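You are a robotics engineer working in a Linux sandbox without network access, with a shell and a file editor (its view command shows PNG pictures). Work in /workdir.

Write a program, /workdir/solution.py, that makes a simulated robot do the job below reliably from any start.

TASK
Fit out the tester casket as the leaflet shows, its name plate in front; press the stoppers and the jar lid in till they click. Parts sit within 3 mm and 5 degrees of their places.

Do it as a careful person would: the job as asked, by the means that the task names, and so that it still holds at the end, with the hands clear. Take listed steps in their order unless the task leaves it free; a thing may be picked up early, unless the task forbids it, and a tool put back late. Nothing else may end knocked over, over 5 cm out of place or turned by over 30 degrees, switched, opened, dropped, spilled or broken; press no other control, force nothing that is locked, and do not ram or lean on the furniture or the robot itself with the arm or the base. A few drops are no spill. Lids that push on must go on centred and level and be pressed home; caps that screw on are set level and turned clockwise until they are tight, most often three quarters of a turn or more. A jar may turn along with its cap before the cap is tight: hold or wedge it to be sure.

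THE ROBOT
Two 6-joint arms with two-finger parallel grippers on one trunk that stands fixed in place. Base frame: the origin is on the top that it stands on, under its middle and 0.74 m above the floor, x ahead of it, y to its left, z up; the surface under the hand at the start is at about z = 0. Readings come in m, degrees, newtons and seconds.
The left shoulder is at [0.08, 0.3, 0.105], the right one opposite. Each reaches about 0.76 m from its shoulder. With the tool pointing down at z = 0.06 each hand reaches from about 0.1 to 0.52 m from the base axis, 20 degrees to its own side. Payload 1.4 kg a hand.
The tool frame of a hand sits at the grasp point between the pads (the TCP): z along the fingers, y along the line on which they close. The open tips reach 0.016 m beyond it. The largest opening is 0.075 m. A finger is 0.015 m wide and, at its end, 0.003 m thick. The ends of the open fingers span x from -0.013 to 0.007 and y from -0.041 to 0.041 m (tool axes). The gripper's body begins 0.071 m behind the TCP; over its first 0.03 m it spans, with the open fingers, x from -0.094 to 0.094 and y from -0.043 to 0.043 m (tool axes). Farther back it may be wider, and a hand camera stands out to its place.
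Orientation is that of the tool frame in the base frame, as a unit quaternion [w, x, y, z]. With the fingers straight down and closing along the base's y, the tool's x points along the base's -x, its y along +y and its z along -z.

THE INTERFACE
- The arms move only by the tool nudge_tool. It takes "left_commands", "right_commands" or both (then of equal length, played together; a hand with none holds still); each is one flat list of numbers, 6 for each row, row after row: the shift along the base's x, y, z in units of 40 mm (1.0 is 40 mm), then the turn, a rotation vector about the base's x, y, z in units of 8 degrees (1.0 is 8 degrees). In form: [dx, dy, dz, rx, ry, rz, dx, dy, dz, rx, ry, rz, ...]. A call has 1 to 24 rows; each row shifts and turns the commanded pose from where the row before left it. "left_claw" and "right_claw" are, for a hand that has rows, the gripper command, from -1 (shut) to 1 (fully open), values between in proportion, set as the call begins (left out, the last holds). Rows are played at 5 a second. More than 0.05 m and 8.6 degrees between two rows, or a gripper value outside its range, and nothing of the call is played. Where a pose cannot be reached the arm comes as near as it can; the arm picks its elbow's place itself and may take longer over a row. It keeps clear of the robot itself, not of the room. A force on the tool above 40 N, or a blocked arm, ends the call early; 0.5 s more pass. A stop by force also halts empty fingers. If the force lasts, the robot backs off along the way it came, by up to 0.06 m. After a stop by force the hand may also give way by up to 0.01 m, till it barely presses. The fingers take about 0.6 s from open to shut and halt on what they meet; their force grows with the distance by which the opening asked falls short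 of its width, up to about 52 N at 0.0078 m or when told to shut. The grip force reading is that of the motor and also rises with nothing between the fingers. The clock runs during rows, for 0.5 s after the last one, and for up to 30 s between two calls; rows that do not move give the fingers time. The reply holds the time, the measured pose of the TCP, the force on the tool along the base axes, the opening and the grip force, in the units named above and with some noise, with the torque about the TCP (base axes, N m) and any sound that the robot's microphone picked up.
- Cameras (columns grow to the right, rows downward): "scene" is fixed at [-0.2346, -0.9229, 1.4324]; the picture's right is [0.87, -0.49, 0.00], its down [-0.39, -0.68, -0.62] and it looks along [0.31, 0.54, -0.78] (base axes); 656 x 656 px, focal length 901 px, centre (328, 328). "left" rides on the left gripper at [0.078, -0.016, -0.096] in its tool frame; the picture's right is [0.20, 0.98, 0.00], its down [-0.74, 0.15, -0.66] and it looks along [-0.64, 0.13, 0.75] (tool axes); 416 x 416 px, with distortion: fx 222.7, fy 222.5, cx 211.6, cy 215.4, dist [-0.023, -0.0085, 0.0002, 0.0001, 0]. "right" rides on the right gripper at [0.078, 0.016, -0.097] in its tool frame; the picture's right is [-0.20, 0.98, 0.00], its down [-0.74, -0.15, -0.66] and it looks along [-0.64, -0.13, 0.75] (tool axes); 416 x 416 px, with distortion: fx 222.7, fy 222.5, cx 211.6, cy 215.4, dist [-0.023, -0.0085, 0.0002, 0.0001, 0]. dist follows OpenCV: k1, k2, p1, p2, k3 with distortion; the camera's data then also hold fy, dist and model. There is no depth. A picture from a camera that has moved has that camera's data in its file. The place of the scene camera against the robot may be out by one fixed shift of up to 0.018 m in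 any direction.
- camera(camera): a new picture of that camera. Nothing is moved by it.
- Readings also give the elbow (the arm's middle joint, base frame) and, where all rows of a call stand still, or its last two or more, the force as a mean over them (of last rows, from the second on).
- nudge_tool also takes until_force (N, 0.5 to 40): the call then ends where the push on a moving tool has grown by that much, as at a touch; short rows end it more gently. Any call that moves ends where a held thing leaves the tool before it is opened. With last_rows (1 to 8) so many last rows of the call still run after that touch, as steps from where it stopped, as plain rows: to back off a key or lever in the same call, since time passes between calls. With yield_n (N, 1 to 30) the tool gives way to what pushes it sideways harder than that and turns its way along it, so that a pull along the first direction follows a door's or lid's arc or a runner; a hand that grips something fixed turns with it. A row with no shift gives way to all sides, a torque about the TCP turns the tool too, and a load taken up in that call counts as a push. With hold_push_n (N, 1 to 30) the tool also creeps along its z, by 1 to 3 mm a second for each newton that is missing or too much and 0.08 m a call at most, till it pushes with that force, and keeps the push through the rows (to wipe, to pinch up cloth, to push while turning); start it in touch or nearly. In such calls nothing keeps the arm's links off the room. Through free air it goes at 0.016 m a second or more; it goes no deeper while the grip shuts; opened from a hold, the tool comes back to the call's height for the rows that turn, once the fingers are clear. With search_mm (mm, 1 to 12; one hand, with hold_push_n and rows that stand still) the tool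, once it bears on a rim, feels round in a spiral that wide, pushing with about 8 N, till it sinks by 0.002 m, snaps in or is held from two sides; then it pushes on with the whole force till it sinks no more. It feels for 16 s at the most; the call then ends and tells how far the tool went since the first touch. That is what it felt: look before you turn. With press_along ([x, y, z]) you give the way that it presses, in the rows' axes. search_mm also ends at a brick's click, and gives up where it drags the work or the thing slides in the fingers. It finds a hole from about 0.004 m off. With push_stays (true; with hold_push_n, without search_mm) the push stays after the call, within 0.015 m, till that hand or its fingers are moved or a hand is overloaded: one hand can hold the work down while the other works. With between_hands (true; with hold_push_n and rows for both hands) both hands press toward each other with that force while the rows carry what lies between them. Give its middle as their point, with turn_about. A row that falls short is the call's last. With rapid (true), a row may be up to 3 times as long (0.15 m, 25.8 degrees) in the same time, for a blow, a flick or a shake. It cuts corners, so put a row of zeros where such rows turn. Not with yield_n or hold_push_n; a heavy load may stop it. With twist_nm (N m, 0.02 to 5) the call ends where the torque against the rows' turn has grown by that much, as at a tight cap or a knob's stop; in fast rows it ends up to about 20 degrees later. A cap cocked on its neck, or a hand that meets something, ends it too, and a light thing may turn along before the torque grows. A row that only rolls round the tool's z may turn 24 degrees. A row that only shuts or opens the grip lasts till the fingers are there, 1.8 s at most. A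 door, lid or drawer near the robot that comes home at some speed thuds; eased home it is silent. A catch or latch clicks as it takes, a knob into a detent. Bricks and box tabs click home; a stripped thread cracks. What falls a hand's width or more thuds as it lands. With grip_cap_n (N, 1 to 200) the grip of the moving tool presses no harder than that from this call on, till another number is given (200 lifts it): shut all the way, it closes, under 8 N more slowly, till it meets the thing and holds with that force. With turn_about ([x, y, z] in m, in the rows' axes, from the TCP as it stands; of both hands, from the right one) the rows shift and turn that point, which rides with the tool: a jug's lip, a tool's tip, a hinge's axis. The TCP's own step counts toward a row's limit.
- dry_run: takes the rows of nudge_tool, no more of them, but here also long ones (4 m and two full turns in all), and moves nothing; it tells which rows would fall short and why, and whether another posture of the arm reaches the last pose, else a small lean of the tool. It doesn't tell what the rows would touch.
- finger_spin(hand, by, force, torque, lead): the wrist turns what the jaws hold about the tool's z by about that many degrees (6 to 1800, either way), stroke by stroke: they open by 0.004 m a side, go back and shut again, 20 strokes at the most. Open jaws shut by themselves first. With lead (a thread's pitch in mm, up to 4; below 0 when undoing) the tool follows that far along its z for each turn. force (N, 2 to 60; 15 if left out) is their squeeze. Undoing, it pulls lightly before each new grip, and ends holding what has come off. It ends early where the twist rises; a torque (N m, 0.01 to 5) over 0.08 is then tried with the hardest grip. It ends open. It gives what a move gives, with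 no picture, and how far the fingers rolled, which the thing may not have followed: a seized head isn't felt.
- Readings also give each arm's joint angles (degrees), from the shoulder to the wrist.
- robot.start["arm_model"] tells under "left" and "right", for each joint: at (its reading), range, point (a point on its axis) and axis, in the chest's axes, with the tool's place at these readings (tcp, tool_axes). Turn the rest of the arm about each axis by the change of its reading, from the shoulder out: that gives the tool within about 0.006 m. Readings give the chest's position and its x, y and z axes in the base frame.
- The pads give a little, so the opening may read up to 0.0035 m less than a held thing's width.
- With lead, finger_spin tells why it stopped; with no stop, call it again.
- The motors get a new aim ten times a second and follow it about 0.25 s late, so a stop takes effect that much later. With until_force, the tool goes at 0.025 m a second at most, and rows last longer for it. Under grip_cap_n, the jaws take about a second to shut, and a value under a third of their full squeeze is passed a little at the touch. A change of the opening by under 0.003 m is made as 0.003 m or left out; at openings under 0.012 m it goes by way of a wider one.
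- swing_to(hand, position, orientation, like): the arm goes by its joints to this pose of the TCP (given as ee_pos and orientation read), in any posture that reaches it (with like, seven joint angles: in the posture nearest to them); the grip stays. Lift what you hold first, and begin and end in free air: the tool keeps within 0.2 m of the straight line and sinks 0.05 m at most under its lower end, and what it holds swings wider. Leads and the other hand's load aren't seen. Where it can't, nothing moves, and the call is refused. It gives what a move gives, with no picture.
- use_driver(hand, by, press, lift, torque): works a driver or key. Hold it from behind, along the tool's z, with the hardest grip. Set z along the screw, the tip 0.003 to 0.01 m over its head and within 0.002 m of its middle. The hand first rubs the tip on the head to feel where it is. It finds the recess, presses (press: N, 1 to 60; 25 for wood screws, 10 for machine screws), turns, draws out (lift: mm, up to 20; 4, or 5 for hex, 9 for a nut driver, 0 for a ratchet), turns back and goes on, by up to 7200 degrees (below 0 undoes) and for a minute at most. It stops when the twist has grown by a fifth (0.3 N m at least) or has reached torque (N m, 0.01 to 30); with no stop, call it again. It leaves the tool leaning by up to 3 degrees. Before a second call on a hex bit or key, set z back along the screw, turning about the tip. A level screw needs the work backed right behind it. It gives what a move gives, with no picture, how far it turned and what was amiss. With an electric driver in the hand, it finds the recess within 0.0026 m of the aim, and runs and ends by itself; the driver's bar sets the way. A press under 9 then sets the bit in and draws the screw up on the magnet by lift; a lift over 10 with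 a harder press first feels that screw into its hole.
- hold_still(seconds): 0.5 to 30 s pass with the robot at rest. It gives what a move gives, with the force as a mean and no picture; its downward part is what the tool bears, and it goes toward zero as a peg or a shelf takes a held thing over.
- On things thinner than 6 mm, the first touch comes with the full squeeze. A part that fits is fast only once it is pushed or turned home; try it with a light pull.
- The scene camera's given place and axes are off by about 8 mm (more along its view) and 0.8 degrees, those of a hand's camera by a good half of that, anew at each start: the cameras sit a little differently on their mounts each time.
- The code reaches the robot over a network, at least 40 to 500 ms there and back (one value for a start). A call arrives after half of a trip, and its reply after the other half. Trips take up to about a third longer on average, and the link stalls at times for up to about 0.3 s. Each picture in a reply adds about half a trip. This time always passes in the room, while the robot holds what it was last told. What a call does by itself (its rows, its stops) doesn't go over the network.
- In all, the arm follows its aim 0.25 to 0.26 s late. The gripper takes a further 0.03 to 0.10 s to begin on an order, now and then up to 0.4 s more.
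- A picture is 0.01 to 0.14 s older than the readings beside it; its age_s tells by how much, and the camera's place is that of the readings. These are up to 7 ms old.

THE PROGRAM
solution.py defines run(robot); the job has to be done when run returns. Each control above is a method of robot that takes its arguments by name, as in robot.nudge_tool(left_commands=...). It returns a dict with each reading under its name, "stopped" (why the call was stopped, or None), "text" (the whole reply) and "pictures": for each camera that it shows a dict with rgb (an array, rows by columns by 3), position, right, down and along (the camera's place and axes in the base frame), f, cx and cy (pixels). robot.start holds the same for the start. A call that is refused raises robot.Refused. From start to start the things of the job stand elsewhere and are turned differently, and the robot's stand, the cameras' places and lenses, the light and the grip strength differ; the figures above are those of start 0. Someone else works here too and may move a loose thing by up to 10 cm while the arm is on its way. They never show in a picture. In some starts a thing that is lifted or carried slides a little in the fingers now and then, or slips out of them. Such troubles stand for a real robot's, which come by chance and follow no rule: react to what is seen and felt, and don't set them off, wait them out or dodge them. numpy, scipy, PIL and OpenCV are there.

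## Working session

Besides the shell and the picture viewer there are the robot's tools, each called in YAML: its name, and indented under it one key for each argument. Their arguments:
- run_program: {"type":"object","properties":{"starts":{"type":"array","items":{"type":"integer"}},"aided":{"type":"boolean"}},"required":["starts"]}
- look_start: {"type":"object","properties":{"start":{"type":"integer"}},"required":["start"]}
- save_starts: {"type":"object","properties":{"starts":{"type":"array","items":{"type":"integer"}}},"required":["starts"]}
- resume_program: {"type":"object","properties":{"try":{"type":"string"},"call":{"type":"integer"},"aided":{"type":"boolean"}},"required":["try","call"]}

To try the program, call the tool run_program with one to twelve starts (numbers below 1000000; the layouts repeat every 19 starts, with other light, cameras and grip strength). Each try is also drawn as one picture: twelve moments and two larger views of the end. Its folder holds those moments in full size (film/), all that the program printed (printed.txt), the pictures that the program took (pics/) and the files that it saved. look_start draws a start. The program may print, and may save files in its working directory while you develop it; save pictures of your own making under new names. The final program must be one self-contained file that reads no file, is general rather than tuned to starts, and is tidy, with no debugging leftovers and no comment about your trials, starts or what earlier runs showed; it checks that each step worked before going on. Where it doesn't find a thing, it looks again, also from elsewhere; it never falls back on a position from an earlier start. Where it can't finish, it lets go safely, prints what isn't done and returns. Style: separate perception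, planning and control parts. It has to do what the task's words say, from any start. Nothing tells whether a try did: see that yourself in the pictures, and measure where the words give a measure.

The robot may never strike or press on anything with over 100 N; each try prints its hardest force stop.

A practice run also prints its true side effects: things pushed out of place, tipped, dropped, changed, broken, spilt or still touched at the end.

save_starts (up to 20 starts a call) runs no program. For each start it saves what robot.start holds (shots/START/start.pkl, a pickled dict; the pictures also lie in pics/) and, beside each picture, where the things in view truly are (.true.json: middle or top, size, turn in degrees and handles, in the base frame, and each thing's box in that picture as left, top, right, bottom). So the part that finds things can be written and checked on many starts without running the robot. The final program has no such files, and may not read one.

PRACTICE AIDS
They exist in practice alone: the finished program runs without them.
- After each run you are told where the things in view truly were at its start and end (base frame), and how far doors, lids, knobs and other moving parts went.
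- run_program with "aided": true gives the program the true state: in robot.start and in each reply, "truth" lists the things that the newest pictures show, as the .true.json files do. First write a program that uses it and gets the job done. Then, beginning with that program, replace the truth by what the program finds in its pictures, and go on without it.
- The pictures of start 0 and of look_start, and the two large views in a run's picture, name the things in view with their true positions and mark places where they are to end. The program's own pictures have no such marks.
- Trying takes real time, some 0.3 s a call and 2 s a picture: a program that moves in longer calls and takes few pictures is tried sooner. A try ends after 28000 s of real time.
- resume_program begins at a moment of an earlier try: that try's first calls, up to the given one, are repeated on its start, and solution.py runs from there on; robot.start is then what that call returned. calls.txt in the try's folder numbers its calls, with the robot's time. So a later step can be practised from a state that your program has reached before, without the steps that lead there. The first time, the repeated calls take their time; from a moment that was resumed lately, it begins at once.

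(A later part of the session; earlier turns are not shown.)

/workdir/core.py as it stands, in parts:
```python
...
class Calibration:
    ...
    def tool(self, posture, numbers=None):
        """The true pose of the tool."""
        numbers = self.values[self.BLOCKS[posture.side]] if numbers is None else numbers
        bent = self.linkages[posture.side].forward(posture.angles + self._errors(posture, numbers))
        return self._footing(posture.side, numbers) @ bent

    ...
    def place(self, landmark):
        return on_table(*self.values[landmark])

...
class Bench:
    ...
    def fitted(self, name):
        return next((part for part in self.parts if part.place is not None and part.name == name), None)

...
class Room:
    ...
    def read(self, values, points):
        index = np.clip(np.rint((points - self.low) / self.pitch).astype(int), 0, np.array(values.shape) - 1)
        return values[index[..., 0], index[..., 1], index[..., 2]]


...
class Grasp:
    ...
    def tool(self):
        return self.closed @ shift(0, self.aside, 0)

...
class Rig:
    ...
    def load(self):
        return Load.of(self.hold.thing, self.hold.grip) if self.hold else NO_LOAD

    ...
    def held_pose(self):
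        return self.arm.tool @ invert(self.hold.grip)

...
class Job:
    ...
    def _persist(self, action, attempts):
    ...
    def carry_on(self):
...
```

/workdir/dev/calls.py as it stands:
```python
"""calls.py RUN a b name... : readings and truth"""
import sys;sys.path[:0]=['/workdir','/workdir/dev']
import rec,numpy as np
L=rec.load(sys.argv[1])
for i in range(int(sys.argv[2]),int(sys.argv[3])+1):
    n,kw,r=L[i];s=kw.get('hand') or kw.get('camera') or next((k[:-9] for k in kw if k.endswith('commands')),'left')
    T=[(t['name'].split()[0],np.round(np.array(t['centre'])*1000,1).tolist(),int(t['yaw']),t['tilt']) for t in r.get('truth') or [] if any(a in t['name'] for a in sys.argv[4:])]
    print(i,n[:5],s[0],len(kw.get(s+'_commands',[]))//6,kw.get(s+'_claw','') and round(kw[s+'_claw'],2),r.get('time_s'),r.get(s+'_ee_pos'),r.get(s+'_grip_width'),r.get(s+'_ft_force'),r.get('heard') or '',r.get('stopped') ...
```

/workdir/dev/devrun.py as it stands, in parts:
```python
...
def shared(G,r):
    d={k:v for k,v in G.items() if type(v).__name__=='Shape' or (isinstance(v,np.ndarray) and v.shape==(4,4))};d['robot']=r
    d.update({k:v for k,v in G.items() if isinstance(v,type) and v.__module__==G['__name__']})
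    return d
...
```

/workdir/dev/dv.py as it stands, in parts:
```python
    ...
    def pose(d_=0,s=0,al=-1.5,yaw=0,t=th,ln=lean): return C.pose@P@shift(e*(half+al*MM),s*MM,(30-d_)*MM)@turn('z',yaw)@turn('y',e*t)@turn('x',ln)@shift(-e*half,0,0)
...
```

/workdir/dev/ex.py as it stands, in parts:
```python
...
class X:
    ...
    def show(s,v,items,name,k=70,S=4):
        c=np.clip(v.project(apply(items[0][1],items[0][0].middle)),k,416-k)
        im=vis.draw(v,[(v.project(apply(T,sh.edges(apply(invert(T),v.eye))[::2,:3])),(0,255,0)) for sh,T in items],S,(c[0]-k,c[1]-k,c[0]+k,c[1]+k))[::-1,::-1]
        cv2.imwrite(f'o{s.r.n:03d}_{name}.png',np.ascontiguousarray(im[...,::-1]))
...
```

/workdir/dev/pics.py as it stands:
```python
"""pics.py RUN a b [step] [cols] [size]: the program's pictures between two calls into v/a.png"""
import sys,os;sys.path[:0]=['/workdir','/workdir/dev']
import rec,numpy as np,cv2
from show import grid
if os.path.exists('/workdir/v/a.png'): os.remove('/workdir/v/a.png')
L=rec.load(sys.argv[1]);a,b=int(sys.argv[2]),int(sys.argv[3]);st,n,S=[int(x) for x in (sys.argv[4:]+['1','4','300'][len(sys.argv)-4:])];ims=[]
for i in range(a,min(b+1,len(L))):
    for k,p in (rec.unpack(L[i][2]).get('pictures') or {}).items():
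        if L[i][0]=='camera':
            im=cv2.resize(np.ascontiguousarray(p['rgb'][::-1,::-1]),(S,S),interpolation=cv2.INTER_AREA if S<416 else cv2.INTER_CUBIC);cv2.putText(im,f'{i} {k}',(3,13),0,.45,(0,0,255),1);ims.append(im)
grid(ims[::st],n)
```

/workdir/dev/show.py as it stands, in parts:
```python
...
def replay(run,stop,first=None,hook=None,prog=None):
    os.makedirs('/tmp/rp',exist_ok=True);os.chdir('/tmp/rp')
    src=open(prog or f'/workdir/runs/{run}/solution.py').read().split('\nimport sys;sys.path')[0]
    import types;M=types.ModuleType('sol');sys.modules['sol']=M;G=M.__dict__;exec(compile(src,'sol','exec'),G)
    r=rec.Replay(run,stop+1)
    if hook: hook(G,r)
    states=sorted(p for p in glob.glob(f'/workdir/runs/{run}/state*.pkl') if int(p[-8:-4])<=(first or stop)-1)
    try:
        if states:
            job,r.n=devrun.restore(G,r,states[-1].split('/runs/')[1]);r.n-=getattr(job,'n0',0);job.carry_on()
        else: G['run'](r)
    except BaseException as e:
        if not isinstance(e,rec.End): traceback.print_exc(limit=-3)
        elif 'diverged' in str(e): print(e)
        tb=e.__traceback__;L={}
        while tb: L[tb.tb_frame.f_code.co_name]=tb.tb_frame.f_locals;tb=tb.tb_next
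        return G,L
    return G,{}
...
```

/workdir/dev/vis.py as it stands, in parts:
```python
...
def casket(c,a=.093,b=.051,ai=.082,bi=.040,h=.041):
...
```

```bash
cd /workdir; cat src/e_bench.py; cat src/m_arm.py
```

```text
# ======================================================================================
# Perception: measuring a thing whose place is roughly known
# ======================================================================================


def lying(radius, height):
    return at(0, 0, radius) @ turn("y", -90) @ at(0, 0, -height / 2)


UPRIGHT = np.eye(4)
IN_DIVIDER_RACK, IN_STOPPER_RACK = at(0, 0, 7), at(0, 0, 9)
LYING_STOPPER, LYING_DECANTER = lying(9, 36), lying(17.5, 50)
LYING_FUNNEL = at(0, 0, 11.5) @ turn("y", -105) @ at(0, 0, -24)

# Ranges of hue, saturation and value, in a picture that is balanced on the table's colour.
TABLE_COLOUR = np.array([1.08, 1.05, 0.87])
PAINTS = {
    "red": ((-14, 11), (0.5, 2), (0.35, 9)), "green": ((100, 175), (0.2, 2), (0.2, 9)),
    "blue": ((200, 246), (0.25, 2), (0.2, 9)), "purple": ((250, 305), (0.18, 2), (0.2, 9)),
    "yellow": ((37, 62), (0.58, 2), (0.45, 9)), "white": ((-180, 400), (-1, 0.125), (0.62, 9)),
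    "gold": ((35, 64), (0.5, 2), (0.4, 9)), "copper": ((14, 33), (0.48, 2), (0.35, 9)),
    "dark": ((-180, 400), (-1, 2), (-1, 0.47)), "rosewood": ((-25, 21), (0.25, 0.75), (0.1, 1.3)),
    "wood": ((22, 42), (0.33, 0.7), (0.25, 9)), "pale": ((33, 46), (0.3, 0.58), (0.6, 9)),
}
COLOURS = ("red", "green", "blue", "purple", "yellow", "white")


def rings(*circles):
    """Points round circles that are given as (radius, z) in mm."""
    return np.array([(radius * np.cos(angle), radius * np.sin(angle), z)
                     for radius, z in circles for angle in np.arange(45, 405, 45) * DEG]).reshape(-1, 3) * MM


def lattice(xs, ys, zs):
    return np.array(list(itertools.product(xs, ys, zs)), float) * MM


# Points just inside a part that show its paint (None is the colour in its name).
MARKS = {
    LONG_DIVIDER: [("pale", lattice(range(-78, 79, 12), [0], [29.5]))],
    SHORT_DIVIDER: [("pale", lattice(range(-39, 40, 6), [0], [29.5]))],
    DECANTER: [(None, np.vstack([lattice((-14, 0, 14), (-14, 0, 14), (4, 23, 42)), rings((7, 53), (7.5, 61))]))],
    JAR: [("dark", rings((5, 54), (11, 54)))],
    FUNNEL: [("copper", np.vstack([rings((15, 2), (9, 13), (3, 25)), lattice([0], [0], range(30, 55, 3))]))],
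    LID: [("white", rings((15, 8.5), (9, 10), (3.5, 22)))],
    STOPPER: [("gold", rings((6.5, 13.5), (6.5, 23), (2.5, 31))), ("white", rings((2.5, 3)))],
}

# The shares of its edges and of its paint beyond which a part is told from its empty place in the casket.
TELLING = {LONG_DIVIDER: (0.72, 0.4), SHORT_DIVIDER: (0.75, 0.45), DECANTER: (0.85, 0.2), FUNNEL: (0.72, 0.35),
           JAR: (0.55, np.inf), STOPPER: (np.inf, 0.5), LID: (np.inf, 0.68)}


def flattened(frame):
    return on_table(frame[0, 3], frame[1, 3], heading(frame[:3, 0]))


@dataclass(eq=False)
class Thing:
    """Something on the table. Its stance is its pose against its spot on the table's plane."""

    name: str
    shape: Shape
    pose: np.ndarray = None  # None while it has not been found
    stance: np.ndarray = field(default_factory=lambda: UPRIGHT)
    place: np.ndarray = None  # its pose against the casket, once it is in there
    fallen: bool = False  # whether it came to rest by itself, so that its stance is known but roughly
    misses: tuple = ()  # the poses of the tool in which taking it came to nothing

    @property
    def spot(self):
        return flattened(self.pose @ invert(self.stance))

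    @property
    def middle(self):
        return apply(self.pose, self.shape.middle)


def in_front(view, thing, others):
    """Those of the others that may stand between the camera and the thing."""
    way, result = thing.middle - view.eye, []
    for other in others:
        share = np.clip((other.middle - view.eye) @ way / (way @ way), 0, 1)
        miss = np.linalg.norm(other.middle - view.eye - share * way)
        if other is not thing and miss < other.shape.radius + thing.shape.radius:
            result.append(other)
    return result


def unhidden(view, points, others):
    """Which of the points lie in the clear part of the picture, with none of the others before them."""
    seen = view.lookup(view.clear, view.project(points))
    for other in others:
        local = invert(other.pose)
        seen[seen] = ~crossed(other.shape.blocks, apply(local, view.eye), apply(local, points[seen]), -0.5 * MM)
    return seen


def model_of(view, thing, others):
    """A function from the thing's pose to its edge points that can be seen in the view."""
    others = in_front(view, thing, others)

    def model(pose):
        edges = thing.shape.edges(apply(invert(pose), view.eye))
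        return edges[unhidden(view, apply(pose, edges[:, :3]), others)]

    return model


def painted(view, paint):
    """How well each pixel has the paint. A burnt-out channel may truly be brighter; with all three it counts as white."""

    def match(colours):
        balanced = (colours / view.table_colour * TABLE_COLOUR).astype(np.float32)
        balanced[colours.min(-1) > 232] = 2.0
        hue, saturation, value = cv2.split(cv2.cvtColor(balanced, cv2.COLOR_RGB2HSV))
        levels = zip((wrap(hue - 145) + 145, saturation, value), PAINTS[paint], (4, 0.05, 0.1))
        return np.prod([np.clip(0.5 + np.minimum(level - low, high - level) / soft, 0, 1) for level, (low, high), soft in levels], 0)

    return np.maximum(match(view.smooth), match(view.smooth * (1 + np.float32(0.13) * (view.smooth > 250))))


def marks_of(thing):
    return [(paint or thing.name.split()[0], points) for paint, points in MARKS.get(thing.shape, ())]


def tint_of(view, thing, others):
    """A function from poses near the thing's own to the share of its visible marks that show their paint."""
    marks = [(painted(view, paint), points[unhidden(view, apply(thing.pose, points), in_front(view, thing, others))])
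             for paint, points in marks_of(thing)]

    def tint(poses):
        total = sum(view.lookup(paint, view.project(apply(poses, points))).sum(-1) for paint, points in marks)
        return (total + 0.5) / (sum(len(points) for _, points in marks) + 1)

    return tint


def measure(view, thing, others, slack=3.0, twist=3.0):
    """Fit a thing at rest that may be some mm (slack) and degrees (twist) from where it is believed.

    A decanter's round neck fits however it is turned, so with 5 degrees of doubt or more all its turns are tried.
    """
    lean = 1.5 if thing.fallen else 0.3
    doubt = carried(spread(slack, slack, 0.8, lean, lean, twist), invert(thing.stance))
    yaws = (0, 22.5, 45, -22.5) if thing.shape is DECANTER and thing.stance is UPRIGHT and twist >= 5 else (0,)
    model, tint = model_of(view, thing, others), tint_of(view, thing, others)
    fits = [locate(view, model, thing.spot @ turn("z", yaw) @ thing.stance, doubt, tint) for yaw in yaws]
    return max(fits, key=lambda fit: fit.merit + 0.04 * (fit is fits[0]))


def presence(part, fit):
    """Above 0 if a fit shows the part in the casket, by its edges or by its paint; below 0 if it shows the empty place."""
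    least_support, least_tint = TELLING[part.shape]
    return min(1, fit.count / 40) * max(fit.support - least_support, fit.tint - least_tint)


def measure_held(view, thing, others, pinch, swing):
    """Fit a thing that is pinched at that frame of its own and may have swung by some degrees; a round neck also swivels."""
    doubt = carried(spread(1.5, 0.5, 0.7, 0.4, swing, 0.7), pinch) + spread(0, 0, 0, 0, 0, 3 * (thing.shape is DECANTER))
    return locate(view, model_of(view, thing, others), thing.pose, doubt, tint_of(view, thing, others))
# ======================================================================================
# Control: one arm
# ======================================================================================


def read_tool(reply, side):
    tool = shift(reply[f"{side}_ee_pos"])
    tool[:3, :3] = Rotation.from_quat(np.roll(reply[f"{side}_orientation"], -1)).as_matrix()
    return tool


class Arm:
    """Plays paths of the true tool as rows, leading each joint by what friction and load hold it back."""

    LAG = np.array([0.28, 0.65, 0.62, 0.45, 0.45, 0.42])
    STIFFNESS = np.array([80, 80, 80, 10, 10, 10]) * DEG  # N m a degree
    WIDEST = 0.075

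    def __init__(self, robot, side, calibration, reply):
        self.robot, self.side, self.calibration, self.reply = robot, side, calibration, reply
        self.linkage = calibration.linkages[side]
        self.angles = self.linkage.inverse(read_tool(reply, side))
        self.aim = self.commanded = self.angles
        self.play, self.asked_opening = np.zeros(6), self.WIDEST
        self.force, self.force_point = 0.0, np.zeros(3)  # the upward force that the tool is to bear, and where
        self.sounds = []
        self.table_colour = None

    def reading(self, name):
        return np.asarray(self.reply[f"{self.side}_{name}"], float)

    def _torques(self, angles):
        return self.linkage.torques(angles, self.force * UP, apply(self.linkage.forward(angles), self.force_point))

    @property
    def posture(self):
        return Posture(self.side, self.angles, self.play, self._torques(self.angles))

    @property
    def tool(self):
        return self.calibration.tool(self.posture)

    @property
    def opening(self):
        return float(self.reading("grip_width"))

    def clicked(self, since):
        return any(word in sound for sound in self.sounds[since:] for word in ("snap", "click"))

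    def _moved_to(self, angles):
        self.play = np.clip(self.play + (angles - self.angles) / 0.2, -1, 1)
        self.angles = angles

    def _take(self, reply):
        self.reply = reply
        self.sounds.append(reply.get("heard") or "")
        self._moved_to(self.linkage.inverse(read_tool(reply, self.side)))

    def _rows(self, commands):
        poses = self.linkage.forward(np.vstack([self.commanded, commands]))
        turns = Rotation.from_matrix(poses[1:, :3, :3] @ np.swapaxes(poses[:-1, :3, :3], 1, 2)).as_rotvec()
        return np.c_[np.diff(poses[:, :3, 3], axis=0) / 0.04, turns / (8 * DEG)]

    def send(self, aims, rest=2, **options):
        """Command joint angles row by row, with rows of rest after them."""
        commands = np.clip(aims - self._torques(aims) / self.STIFFNESS, self.linkage.LOW + 0.5, self.linkage.HIGH - 0.5)
        commands[:, 2] = np.maximum(commands[:, 2], self.linkage.CRANK + 6)
        lengths = np.linalg.norm(self._rows(commands).reshape(-1, 2, 3), axis=-1) / [1.1, 1.0]
        starts = np.vstack([self.commanded, commands])
        rows = np.vstack([np.linspace(start, end, int(length) + 2)[1:]
                          for start, end, length in zip(starts, commands, lengths.max(1))] + [commands[-1]] * rest)
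        for first in range(0, len(rows), 24):
            part = rows[first:first + 24]
            reply = self.robot.nudge_tool(**{f"{self.side}_commands": self._rows(part).ravel().tolist()}, **options)
            fault = reply["stopped"] or next((f"{key}: {reply[key]}" for key in reply if "out of reach" in key), None)
            for aim in () if fault else part - commands[-1] + aims[-1]:
                self._moved_to(np.clip(self.angles, aim - self.LAG, aim + self.LAG))
            self._take(reply)
            self.aim, self.commanded = aims[-1], part[-1]
            if fault:
                self.aim = self.commanded = self.angles
                self.pin()
                raise Trouble(f"the {self.side} arm was stopped ({fault})")

    def pin(self):
        """Give the commanded pose outright; after a stop, or many steps, the robot's own is no longer the same."""
        tool = self.linkage.forward(self.commanded)
        with contextlib.suppress(self.robot.Refused):
            self._take(self.robot.swing_to(hand=self.side, position=tool[:3, 3].tolist(),
                                           orientation=np.roll(Rotation.from_matrix(tool[:3, :3]).as_quat(), 1).tolist(),
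                                           like=self.reading("joint angles").tolist()))

    def _led(self, path):
        """Aims that draw the joints along a path of joint angles."""
        lead, aims = np.clip(self.aim - self.angles, -self.LAG, self.LAG), []
        for step, angles in zip(np.diff(np.vstack([self.angles, path]), axis=0), path):
            lead = np.clip(lead + 5 * step, -self.LAG, self.LAG)
            aims.append(angles + lead)
        return np.array(aims)

    def swing(self, corners, pace=1.0):
        """Go straight by the joints from corner to corner."""
        path = [self.angles]
        for corner in corners:
            poses = self.linkage.forward(np.linspace(path[-1], corner, 11))
            steps = to_twist(invert(poses[:-1]) @ poses[1:]).reshape(-1, 2, 3)
            count = int(10 * (np.linalg.norm(steps, axis=-1) / [0.034, 6.5 * DEG]).max() / pace) + 1
            path += list(np.linspace(path[-1], corner, count + 1)[1:]) + [corner]
        self.send(self._led(np.array(path[1:])), rest=1)

    def follow(self, tools):
        """Go through true poses of the tool, one a row."""
        plain = self.calibration.angles(self.side, tools)
        if self.linkage.margin(plain).min() < -4:
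            raise Trouble(f"the {self.side} arm cannot reach there")
        plays, play = [], self.play
        for step in np.diff(np.vstack([self.angles, plain]), axis=0):
            play = np.clip(play + step / 0.4, -1, 1)
            plays.append(play)
        self.send(self._led(self.calibration.angles(self.side, tools, np.array(plays), self._torques(plain))))

    def glide(self, tool, stride=0.008):
        """Go along the straight line."""
        step = to_twist(invert(self.tool) @ tool)
        count = int(max(np.linalg.norm(step[:3]) / stride, np.linalg.norm(step[3:]) / (4 * DEG))) + 1
        self.follow(between(self.tool, tool, count))

    def settle(self, tool, point=np.zeros(3), tolerance=0.8 * MM):
        """Glide to a pose in free air, and again while a point (in the tool's frame) stays off its place."""
        for _ in range(4):
            self.glide(tool)
            if np.linalg.norm(apply(self.tool, point) - apply(tool, point)) < tolerance:
                break

    def relax(self):
        """Stop pushing on anything."""
        self.force = 0.0
        self.send(self.angles[None], rest=1)

    def grip(self, opening):
        if abs(opening - self.asked_opening) > MM:
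            self.asked_opening = opening
            self.send(self.aim[None], rest=1, **{f"{self.side}_claw": 2 * opening / self.WIDEST - 1})

    def look(self):
        view = View(self.robot.camera(camera=self.side)["pictures"][self.side])
        self._moved_to(self.linkage.inverse(view.pose @ invert(self.calibration.mounts[self.side])))
        view.posture, view.table_colour = self.posture, self.table_colour
        view.pose = self.calibration.camera(view.posture)
        view.cover_hand(self.tool, self.opening)
        return view
```

```bash
cd /workdir; export OMP_NUM_THREADS=1 OPENBLAS_NUM_THREADS=1; python3 dev/pics.py 030_start153 650 851 1 4 330
```

```text
(no output)
```

View /workdir/v/a.png

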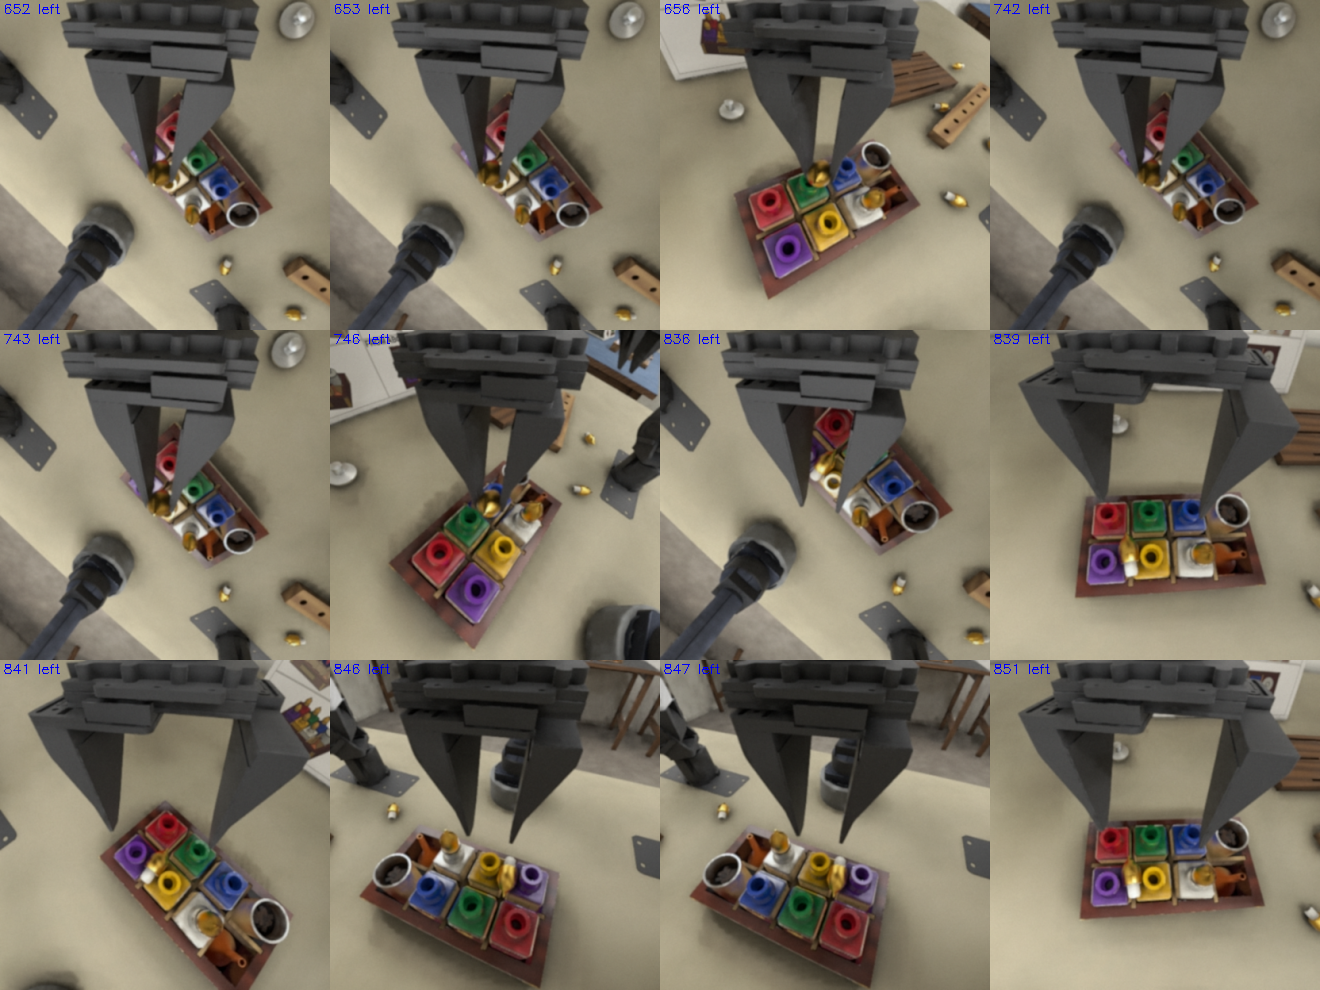

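```bash
cd /workdir; export OMP_NUM_THREADS=1 OPENBLAS_NUM_THREADS=1; cat dev/devrun.py; cat > /tmp/t1.py <<'E'
import sys;sys.path[:0]=['/workdir','/workdir/dev']
import numpy as np,show,rec
run=sys.argv[1]
L=rec.load(run)
def truth(n,name):
    T=None
    for i in range(n,0,-1):
        if L[i][2].get('truth'): T=L[i][2]['truth'];break
    return [(np.round(np.array(t['centre'])*1000,1).tolist(),t['tilt']) for t in T if name in t['name']]
def hook(G,r):
    lo=G['Job']._look_over
    def f(self,step,h,tw):
        p=lo(self,step,h,tw)
        print(r.n,'goal',p[:3,3]*1000,'host',self.bench.fitted(step.host).pose[:3,3]*1000,'casket',self.bench.casket.pose[:3,3]*1000,truth(r.n,sys.argv[4]),truth(r.n,'casket'));return p
    G['Job']._look_over=f
    mg=G['Lookout'].measure_grip
    def g(self,view):
        mg(self,view);hp=self.rig.held_pose
        print(r.n,'held',G['apply'](hp,[0,0,.017])*1000,G['tilt_of'](hp),truth(r.n,sys.argv[5]),'angles',self.rig.arm.angles,'tool tilt',180-G['tilt_of'](self.rig.arm.tool), self.rig.arm.tool[:3,:3].T)
    G['Lookout'].measure_grip=g
    sd=G['Hands']._sound
    def s(self,aim,m,f):
        d=sd(self,aim,m,f);print(r.n,'sound',self.rig.held_pose[:3,3]*1000,'aim',aim[:3,3]*1000,d*1000,self.rig.arm.angles);return d
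    G['Hands']._sound=s
show.replay(run,int(sys.argv[3]),int(sys.argv[2]),hook)
E
python3 /tmp/t1.py 030_start153 640 836 "yellow" stopper
```

```text
import numpy as np,time,traceback,pickle,sys,types,io,rec
def fmt(x):
    if isinstance(x,(float,np.floating)): return '%.2f'%x
    if isinstance(x,(np.ndarray,list)):
        x=np.asarray(x,float);return '['+' '.join(('%.3f' if np.abs(x).max()<.8 and x.size<4 else '%.1f')%v for v in x.ravel())+']'
    return str(x)
class P(pickle.Pickler):
    def persistent_id(s,o): return s.ids.get(id(o))
class U(pickle.Unpickler):
    def persistent_load(s,k): return s.objs[k]
    def find_class(s,m,n): return s.G[n] if n in s.G and isinstance(s.G[n],type) else super().find_class(m,n)
def shared(G,r):
    d={k:v for k,v in G.items() if type(v).__name__=='Shape' or (isinstance(v,np.ndarray) and v.shape==(4,4))};d['robot']=r
    d.update({k:v for k,v in G.items() if isinstance(v,type) and v.__module__==G['__name__']})
    return d
def dump(G,r,job,name):
    with open(name,'wb') as f:
        p=P(f);p.ids={id(v):k for k,v in shared(G,r).items()};p.dump((job,r.n))
def restore(G,r,path):
    u=U(open('/workdir/runs/'+path,'rb'));u.G=G;u.objs=shared(G,r);return u.load()
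def wrap(G,args):
    real=G['run']
    def run(robot):
        r=rec.Rec(robot);log=open('log.txt','w');t0=time.process_time();last=[]
        def note(*a):
            if a[0]=='STEP':
                dump(G,r,a[-1],'state%04d.pkl'%r.n);a=a[:-1]
            s='%d %s'%(r.n,' '.join(map(fmt,a)))
            if a[0]=='STEP': s+=' (t %.0f cpu %.0f)'%(r.time,time.process_time()-t0)
            if a[0] in('grip','in','measure','FOUND') and r.truth and r.start.get('truth'):
                nm=a[1].split(' in ')[0];m=[t for t in r.truth if t['name'].endswith(nm)]
                if len(m)==1 or nm=='stopper': s+=' |T '+';'.join('%s %d %d'%(fmt(t['centre']),t['yaw'],t['tilt']) for t in m if len(m)==1 or t['centre'][2]>.03)
            log.write(s+'\n');log.flush()
            if a[0] in('LOST','TROUBLE','FOUND','DROP'): last.append(s)
        G['note']=note
        if 'drop' in args:
            import drops;drops.install(G,r,note)
        try:
            if args and args[0].endswith('.pkl'):
                job,r.n=restore(G,r,args[0]);exec(open('/workdir/dev/resume.py').read(),G,dict(job=job,args=args[1:],r=r))
            else: real(r)
        except Exception as e:
            log.write(traceback.format_exc());print('EXC',r.n,repr(e)[:300],[f.name+':%d'%f.lineno for f in traceback.extract_tb(e.__traceback__)][2:])
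        for s in last[:3]: print(s[:110])
        print('calls',r.n,'t %.0f cpu %.0f'%(r.time,time.process_time()-t0));log.close()
    return run
diverged at 636: nudge_tool vs camera
```

```bash
cd /workdir; export OMP_NUM_THREADS=1 OPENBLAS_NUM_THREADS=1; python3 - <<'E'
s=open('dev/show.py').read()
s=s.replace("r.n-=getattr(job,'n0',0);job.carry_on()","(len(states)==1 and job._persist(job.place_casket,5));job._persist(job.fit_out,12)")
open('dev/show.py','w').write(s)
E
python3 /tmp/t1.py 030_start153 640 836 "yellow" stopper
```

```text
diverged at 636: nudge_tool vs camera
```

```bash
cd /workdir; export OMP_NUM_THREADS=1 OPENBLAS_NUM_THREADS=1; cat dev/rec.py; python3 dev/calls.py 030_start153 630 640 zzz; diff <(grep -v "^import sys" runs/030_start153/solution.py) core.py | head
```

```text
import pickle,cv2,numpy as np,time
def pack(r):
    r=dict(r)
    if r.get('pictures'): r['pictures']={k:dict(p,rgb=cv2.imencode('.png',np.asarray(p['rgb']),[cv2.IMWRITE_PNG_COMPRESSION,1])[1]) for k,p in r['pictures'].items()}
    return r
def unpack(r):
    r=dict(r)
    if r.get('pictures'): r['pictures']={k:dict(p,rgb=cv2.imdecode(p['rgb'],1)) for k,p in r['pictures'].items()}
    return r
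class Rec:
    def __init__(s,robot):
        s._r=robot;s.start=robot.start;s.Refused=robot.Refused;s._f=open('rec.pkl','wb');s.n=0;s._put(('start',{},pack(robot.start)));s.truth=robot.start.get('truth');s.time=0
    def _put(s,x): pickle.dump(x,s._f);s._f.flush()
    def __getattr__(s,name):
        def call(**kw):
            r=getattr(s._r,name)(**kw);s.n+=1;s._put((name,kw,pack(r)))
            if r.get('truth'): s.truth=r['truth']
            s.time=r.get('time_s',s.time)
            return r
        return call
def load(run):
    out=[]
    with open(f'/workdir/runs/{run}/rec.pkl','rb') as f:
        while True:
            try: out.append(pickle.load(f))
            except Exception: return out
class End(BaseException): pass
class Replay:
    class Refused(Exception): pass
    def __init__(s,run,stop=None): s.log=load(run)[:stop];s.start=unpack(s.log[0][2]);s.n=0;s.truth=s.start.get('truth');s.time=0
    def __getattr__(s,name):
        def call(**kw):
            s.n+=1
            if s.n>=len(s.log): raise End('end of record')
            if s.log[s.n][0]!=name: raise End(f'diverged at {s.n}: {name} vs {s.log[s.n][0]}')
            r=unpack(s.log[s.n][2])
            if r.get('truth'): s.truth=r['truth']
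            s.time=r.get('time_s',s.time)
            return r
        return call
630 nudge l 2  1082.4 [0.1753, -0.0427, 0.1025] 0.016 [0.0, -1.9, 0.9]  
631 nudge l 2 -0.18 1083.7 [0.1751, -0.0428, 0.1025] 0.0312 [0.5, -1.7, 1.1]  
632 nudge l 7  1085.7 [0.1766, -0.0412, 0.1301] 0.0312 [-0.1, 0.9, -1.5]  
633 camer l 0  None None None None  
634 nudge l 9  1108.7 [0.2999, -0.1026, 0.1264] 0.0312 [-2.9, 7.9, -4.0]  
635 nudge l 2 1.0 1109.9 [0.3027, -0.1063, 0.1278] 0.0749 [0.0, -1.3, 0.9]  
636 camer l 0  None None None None  
637 nudge l 2 -0.34 1111.5 [0.3027, -0.1062, 0.128] 0.0243 [0.5, -0.7, 1.2]  
638 nudge l 10  1114.1 [0.3441, -0.0879, 0.0527] 0.0243 [-2.3, 2.2, 0.1]  
639 swing l 0  1114.9 [0.3442, -0.0878, 0.0527] 0.0243 [-2.3, 2.8, 0.9]  
640 camer l 0  None None None None  
2649,2652d2648
< 
< 
< import devrun
< run=devrun.wrap(globals(),[])
```

```bash
cd /workdir; export OMP_NUM_THREADS=1 OPENBLAS_NUM_THREADS=1; python3 - <<'E'
s=open('dev/devrun.py').read()
s=s.replace("u.objs=shared(G,r);return u.load()","""u.objs=shared(G,r);job,n=u.load()
    key=lambda s:(str(s),s.place.round(4).tobytes());S={key(s):s for s in G['STEPS']}
    job.put_in={S[key(s)]:p for s,p in job.put_in.items()};job.clicked={S[key(s)] for s in job.clicked};return job,n""")
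open('dev/devrun.py','w').write(s)
E
python3 /tmp/t1.py 030_start153 640 836 "yellow" stopper
```

```text
652 held [214.08  48.41 129.45] 0.6337177082802921 [([186.0, -22.0, 79.0], 0), ([214.0, 48.0, 132.0], 0), ([167.0, -346.0, 9.0], 90)] angles [-27.    21.72 106.56  82.29 -53.68  47.65] tool tilt 59.91251914573871 [[-0.37 -0.34  0.87]
 [-0.67  0.75  0.01]
 [-0.65 -0.57 -0.5 ]]
659 goal [186.74  21.4   62.03] host [186.73  21.48  10.53] casket [206.4   -1.11   0.07] [([187.0, 21.0, 42.0], 0)] [([207.0, -2.0, 21.0], 0)]
665 sound [191.07  26.52  73.25] aim [192.4   26.33  62.04] 0.06680276708695768 [-32.62  22.6  114.47  67.01 -56.77  55.37]
676 sound [184.03  21.82  73.5 ] aim [186.74  21.4   62.03] -0.2720159512018504 [-34.15  21.54 115.98  65.03 -57.85  58.44]
687 sound [185.57  23.53  73.2 ] aim [187.07  21.03  62.03] 0.3514539635768831 [-33.72  21.48 115.43  65.5  -56.95  57.03]
695 sound [185.87  23.43  72.73] aim [187.83  21.68  62.03] 0.6800740319614119 [-33.86  21.7  115.18  65.77 -56.76  57.5 ]
706 sound [185.63  19.83  74.87] aim [185.94  20.04  62.03] -1.3329761866953498 [-34.07  21.32 115.59  64.65 -57.89  58.59]
716 sound [188.2   20.19  74.89] aim [188.48  20.93  62.03] -1.3755805931064229 [-33.93  22.05 114.72  65.6  -57.74  57.77]
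725 sound [186.66  22.87  73.21] aim [187.92  23.09  62.04] -0.01295814440003748 [-33.68  22.18 115.13  65.93 -57.4   57.24]
736 sound [184.98  19.78  74.65] aim [185.28  20.8   62.03] -1.1562077365136167 [-34.27  21.35 115.66  64.55 -57.96  58.21]
742 held [216.44  46.74 133.51] 0.02984167113173543 [([186.0, -22.0, 79.0], 0), ([217.0, 46.0, 136.0], 0), ([167.0, -346.0, 9.0], 90)] angles [-27.05  22.39 104.51  83.9  -53.41  46.68] tool tilt 59.792929223914456 [[-0.38 -0.33  0.86]
 [-0.65  0.76  0.  ]
 [-0.65 -0.57 -0.5 ]]
749 goal [186.28  20.79  62.03] host [186.32  20.84  10.53] casket [206.14  -1.4   -0.47] [([187.0, 21.0, 42.0], 0)] [([207.0, -2.0, 21.0], 0)]
756 sound [185.42  28.79  73.89] aim [186.91  28.26  62.03] -0.6810780420018376 [-33.14  22.   115.17  67.45 -56.54  54.7 ]
767 sound [184.18  22.56  72.57] aim [186.28  20.79  62.03] 0.9208013910324032 [-34.06  22.61 114.49  66.96 -57.07  56.67]
778 sound [185.42  20.86  73.91] aim [186.6   20.41  62.03] -0.3312245821148301 [-34.21  21.87 114.59  65.97 -57.16  57.08]
788 sound [187.42  21.82  73.29] aim [187.42  21.76  62.03] -0.017325237821334133 [-33.83  22.23 114.23  66.35 -56.96  56.37]
799 sound [185.54  20.39  72.63] aim [186.48  19.    62.03] 0.6175463677614186 [-34.65  22.06 114.17  66.12 -56.56  57.88]
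810 sound [185.83  20.74  73.41] aim [187.95  19.59  62.03] -0.25926899119669766 [-34.35  22.53 114.03  66.76 -57.07  57.2 ]
821 sound [185.19  23.54  73.25] aim [186.13  23.29  62.03] 0.32450848280777755 [-33.71  22.55 114.75  66.89 -57.48  55.66]
832 sound [182.88  21.79  69.58] aim [184.37  19.18  62.02] 3.225767653919024 [-34.89  22.08 114.72  65.69 -56.08  57.71]
```

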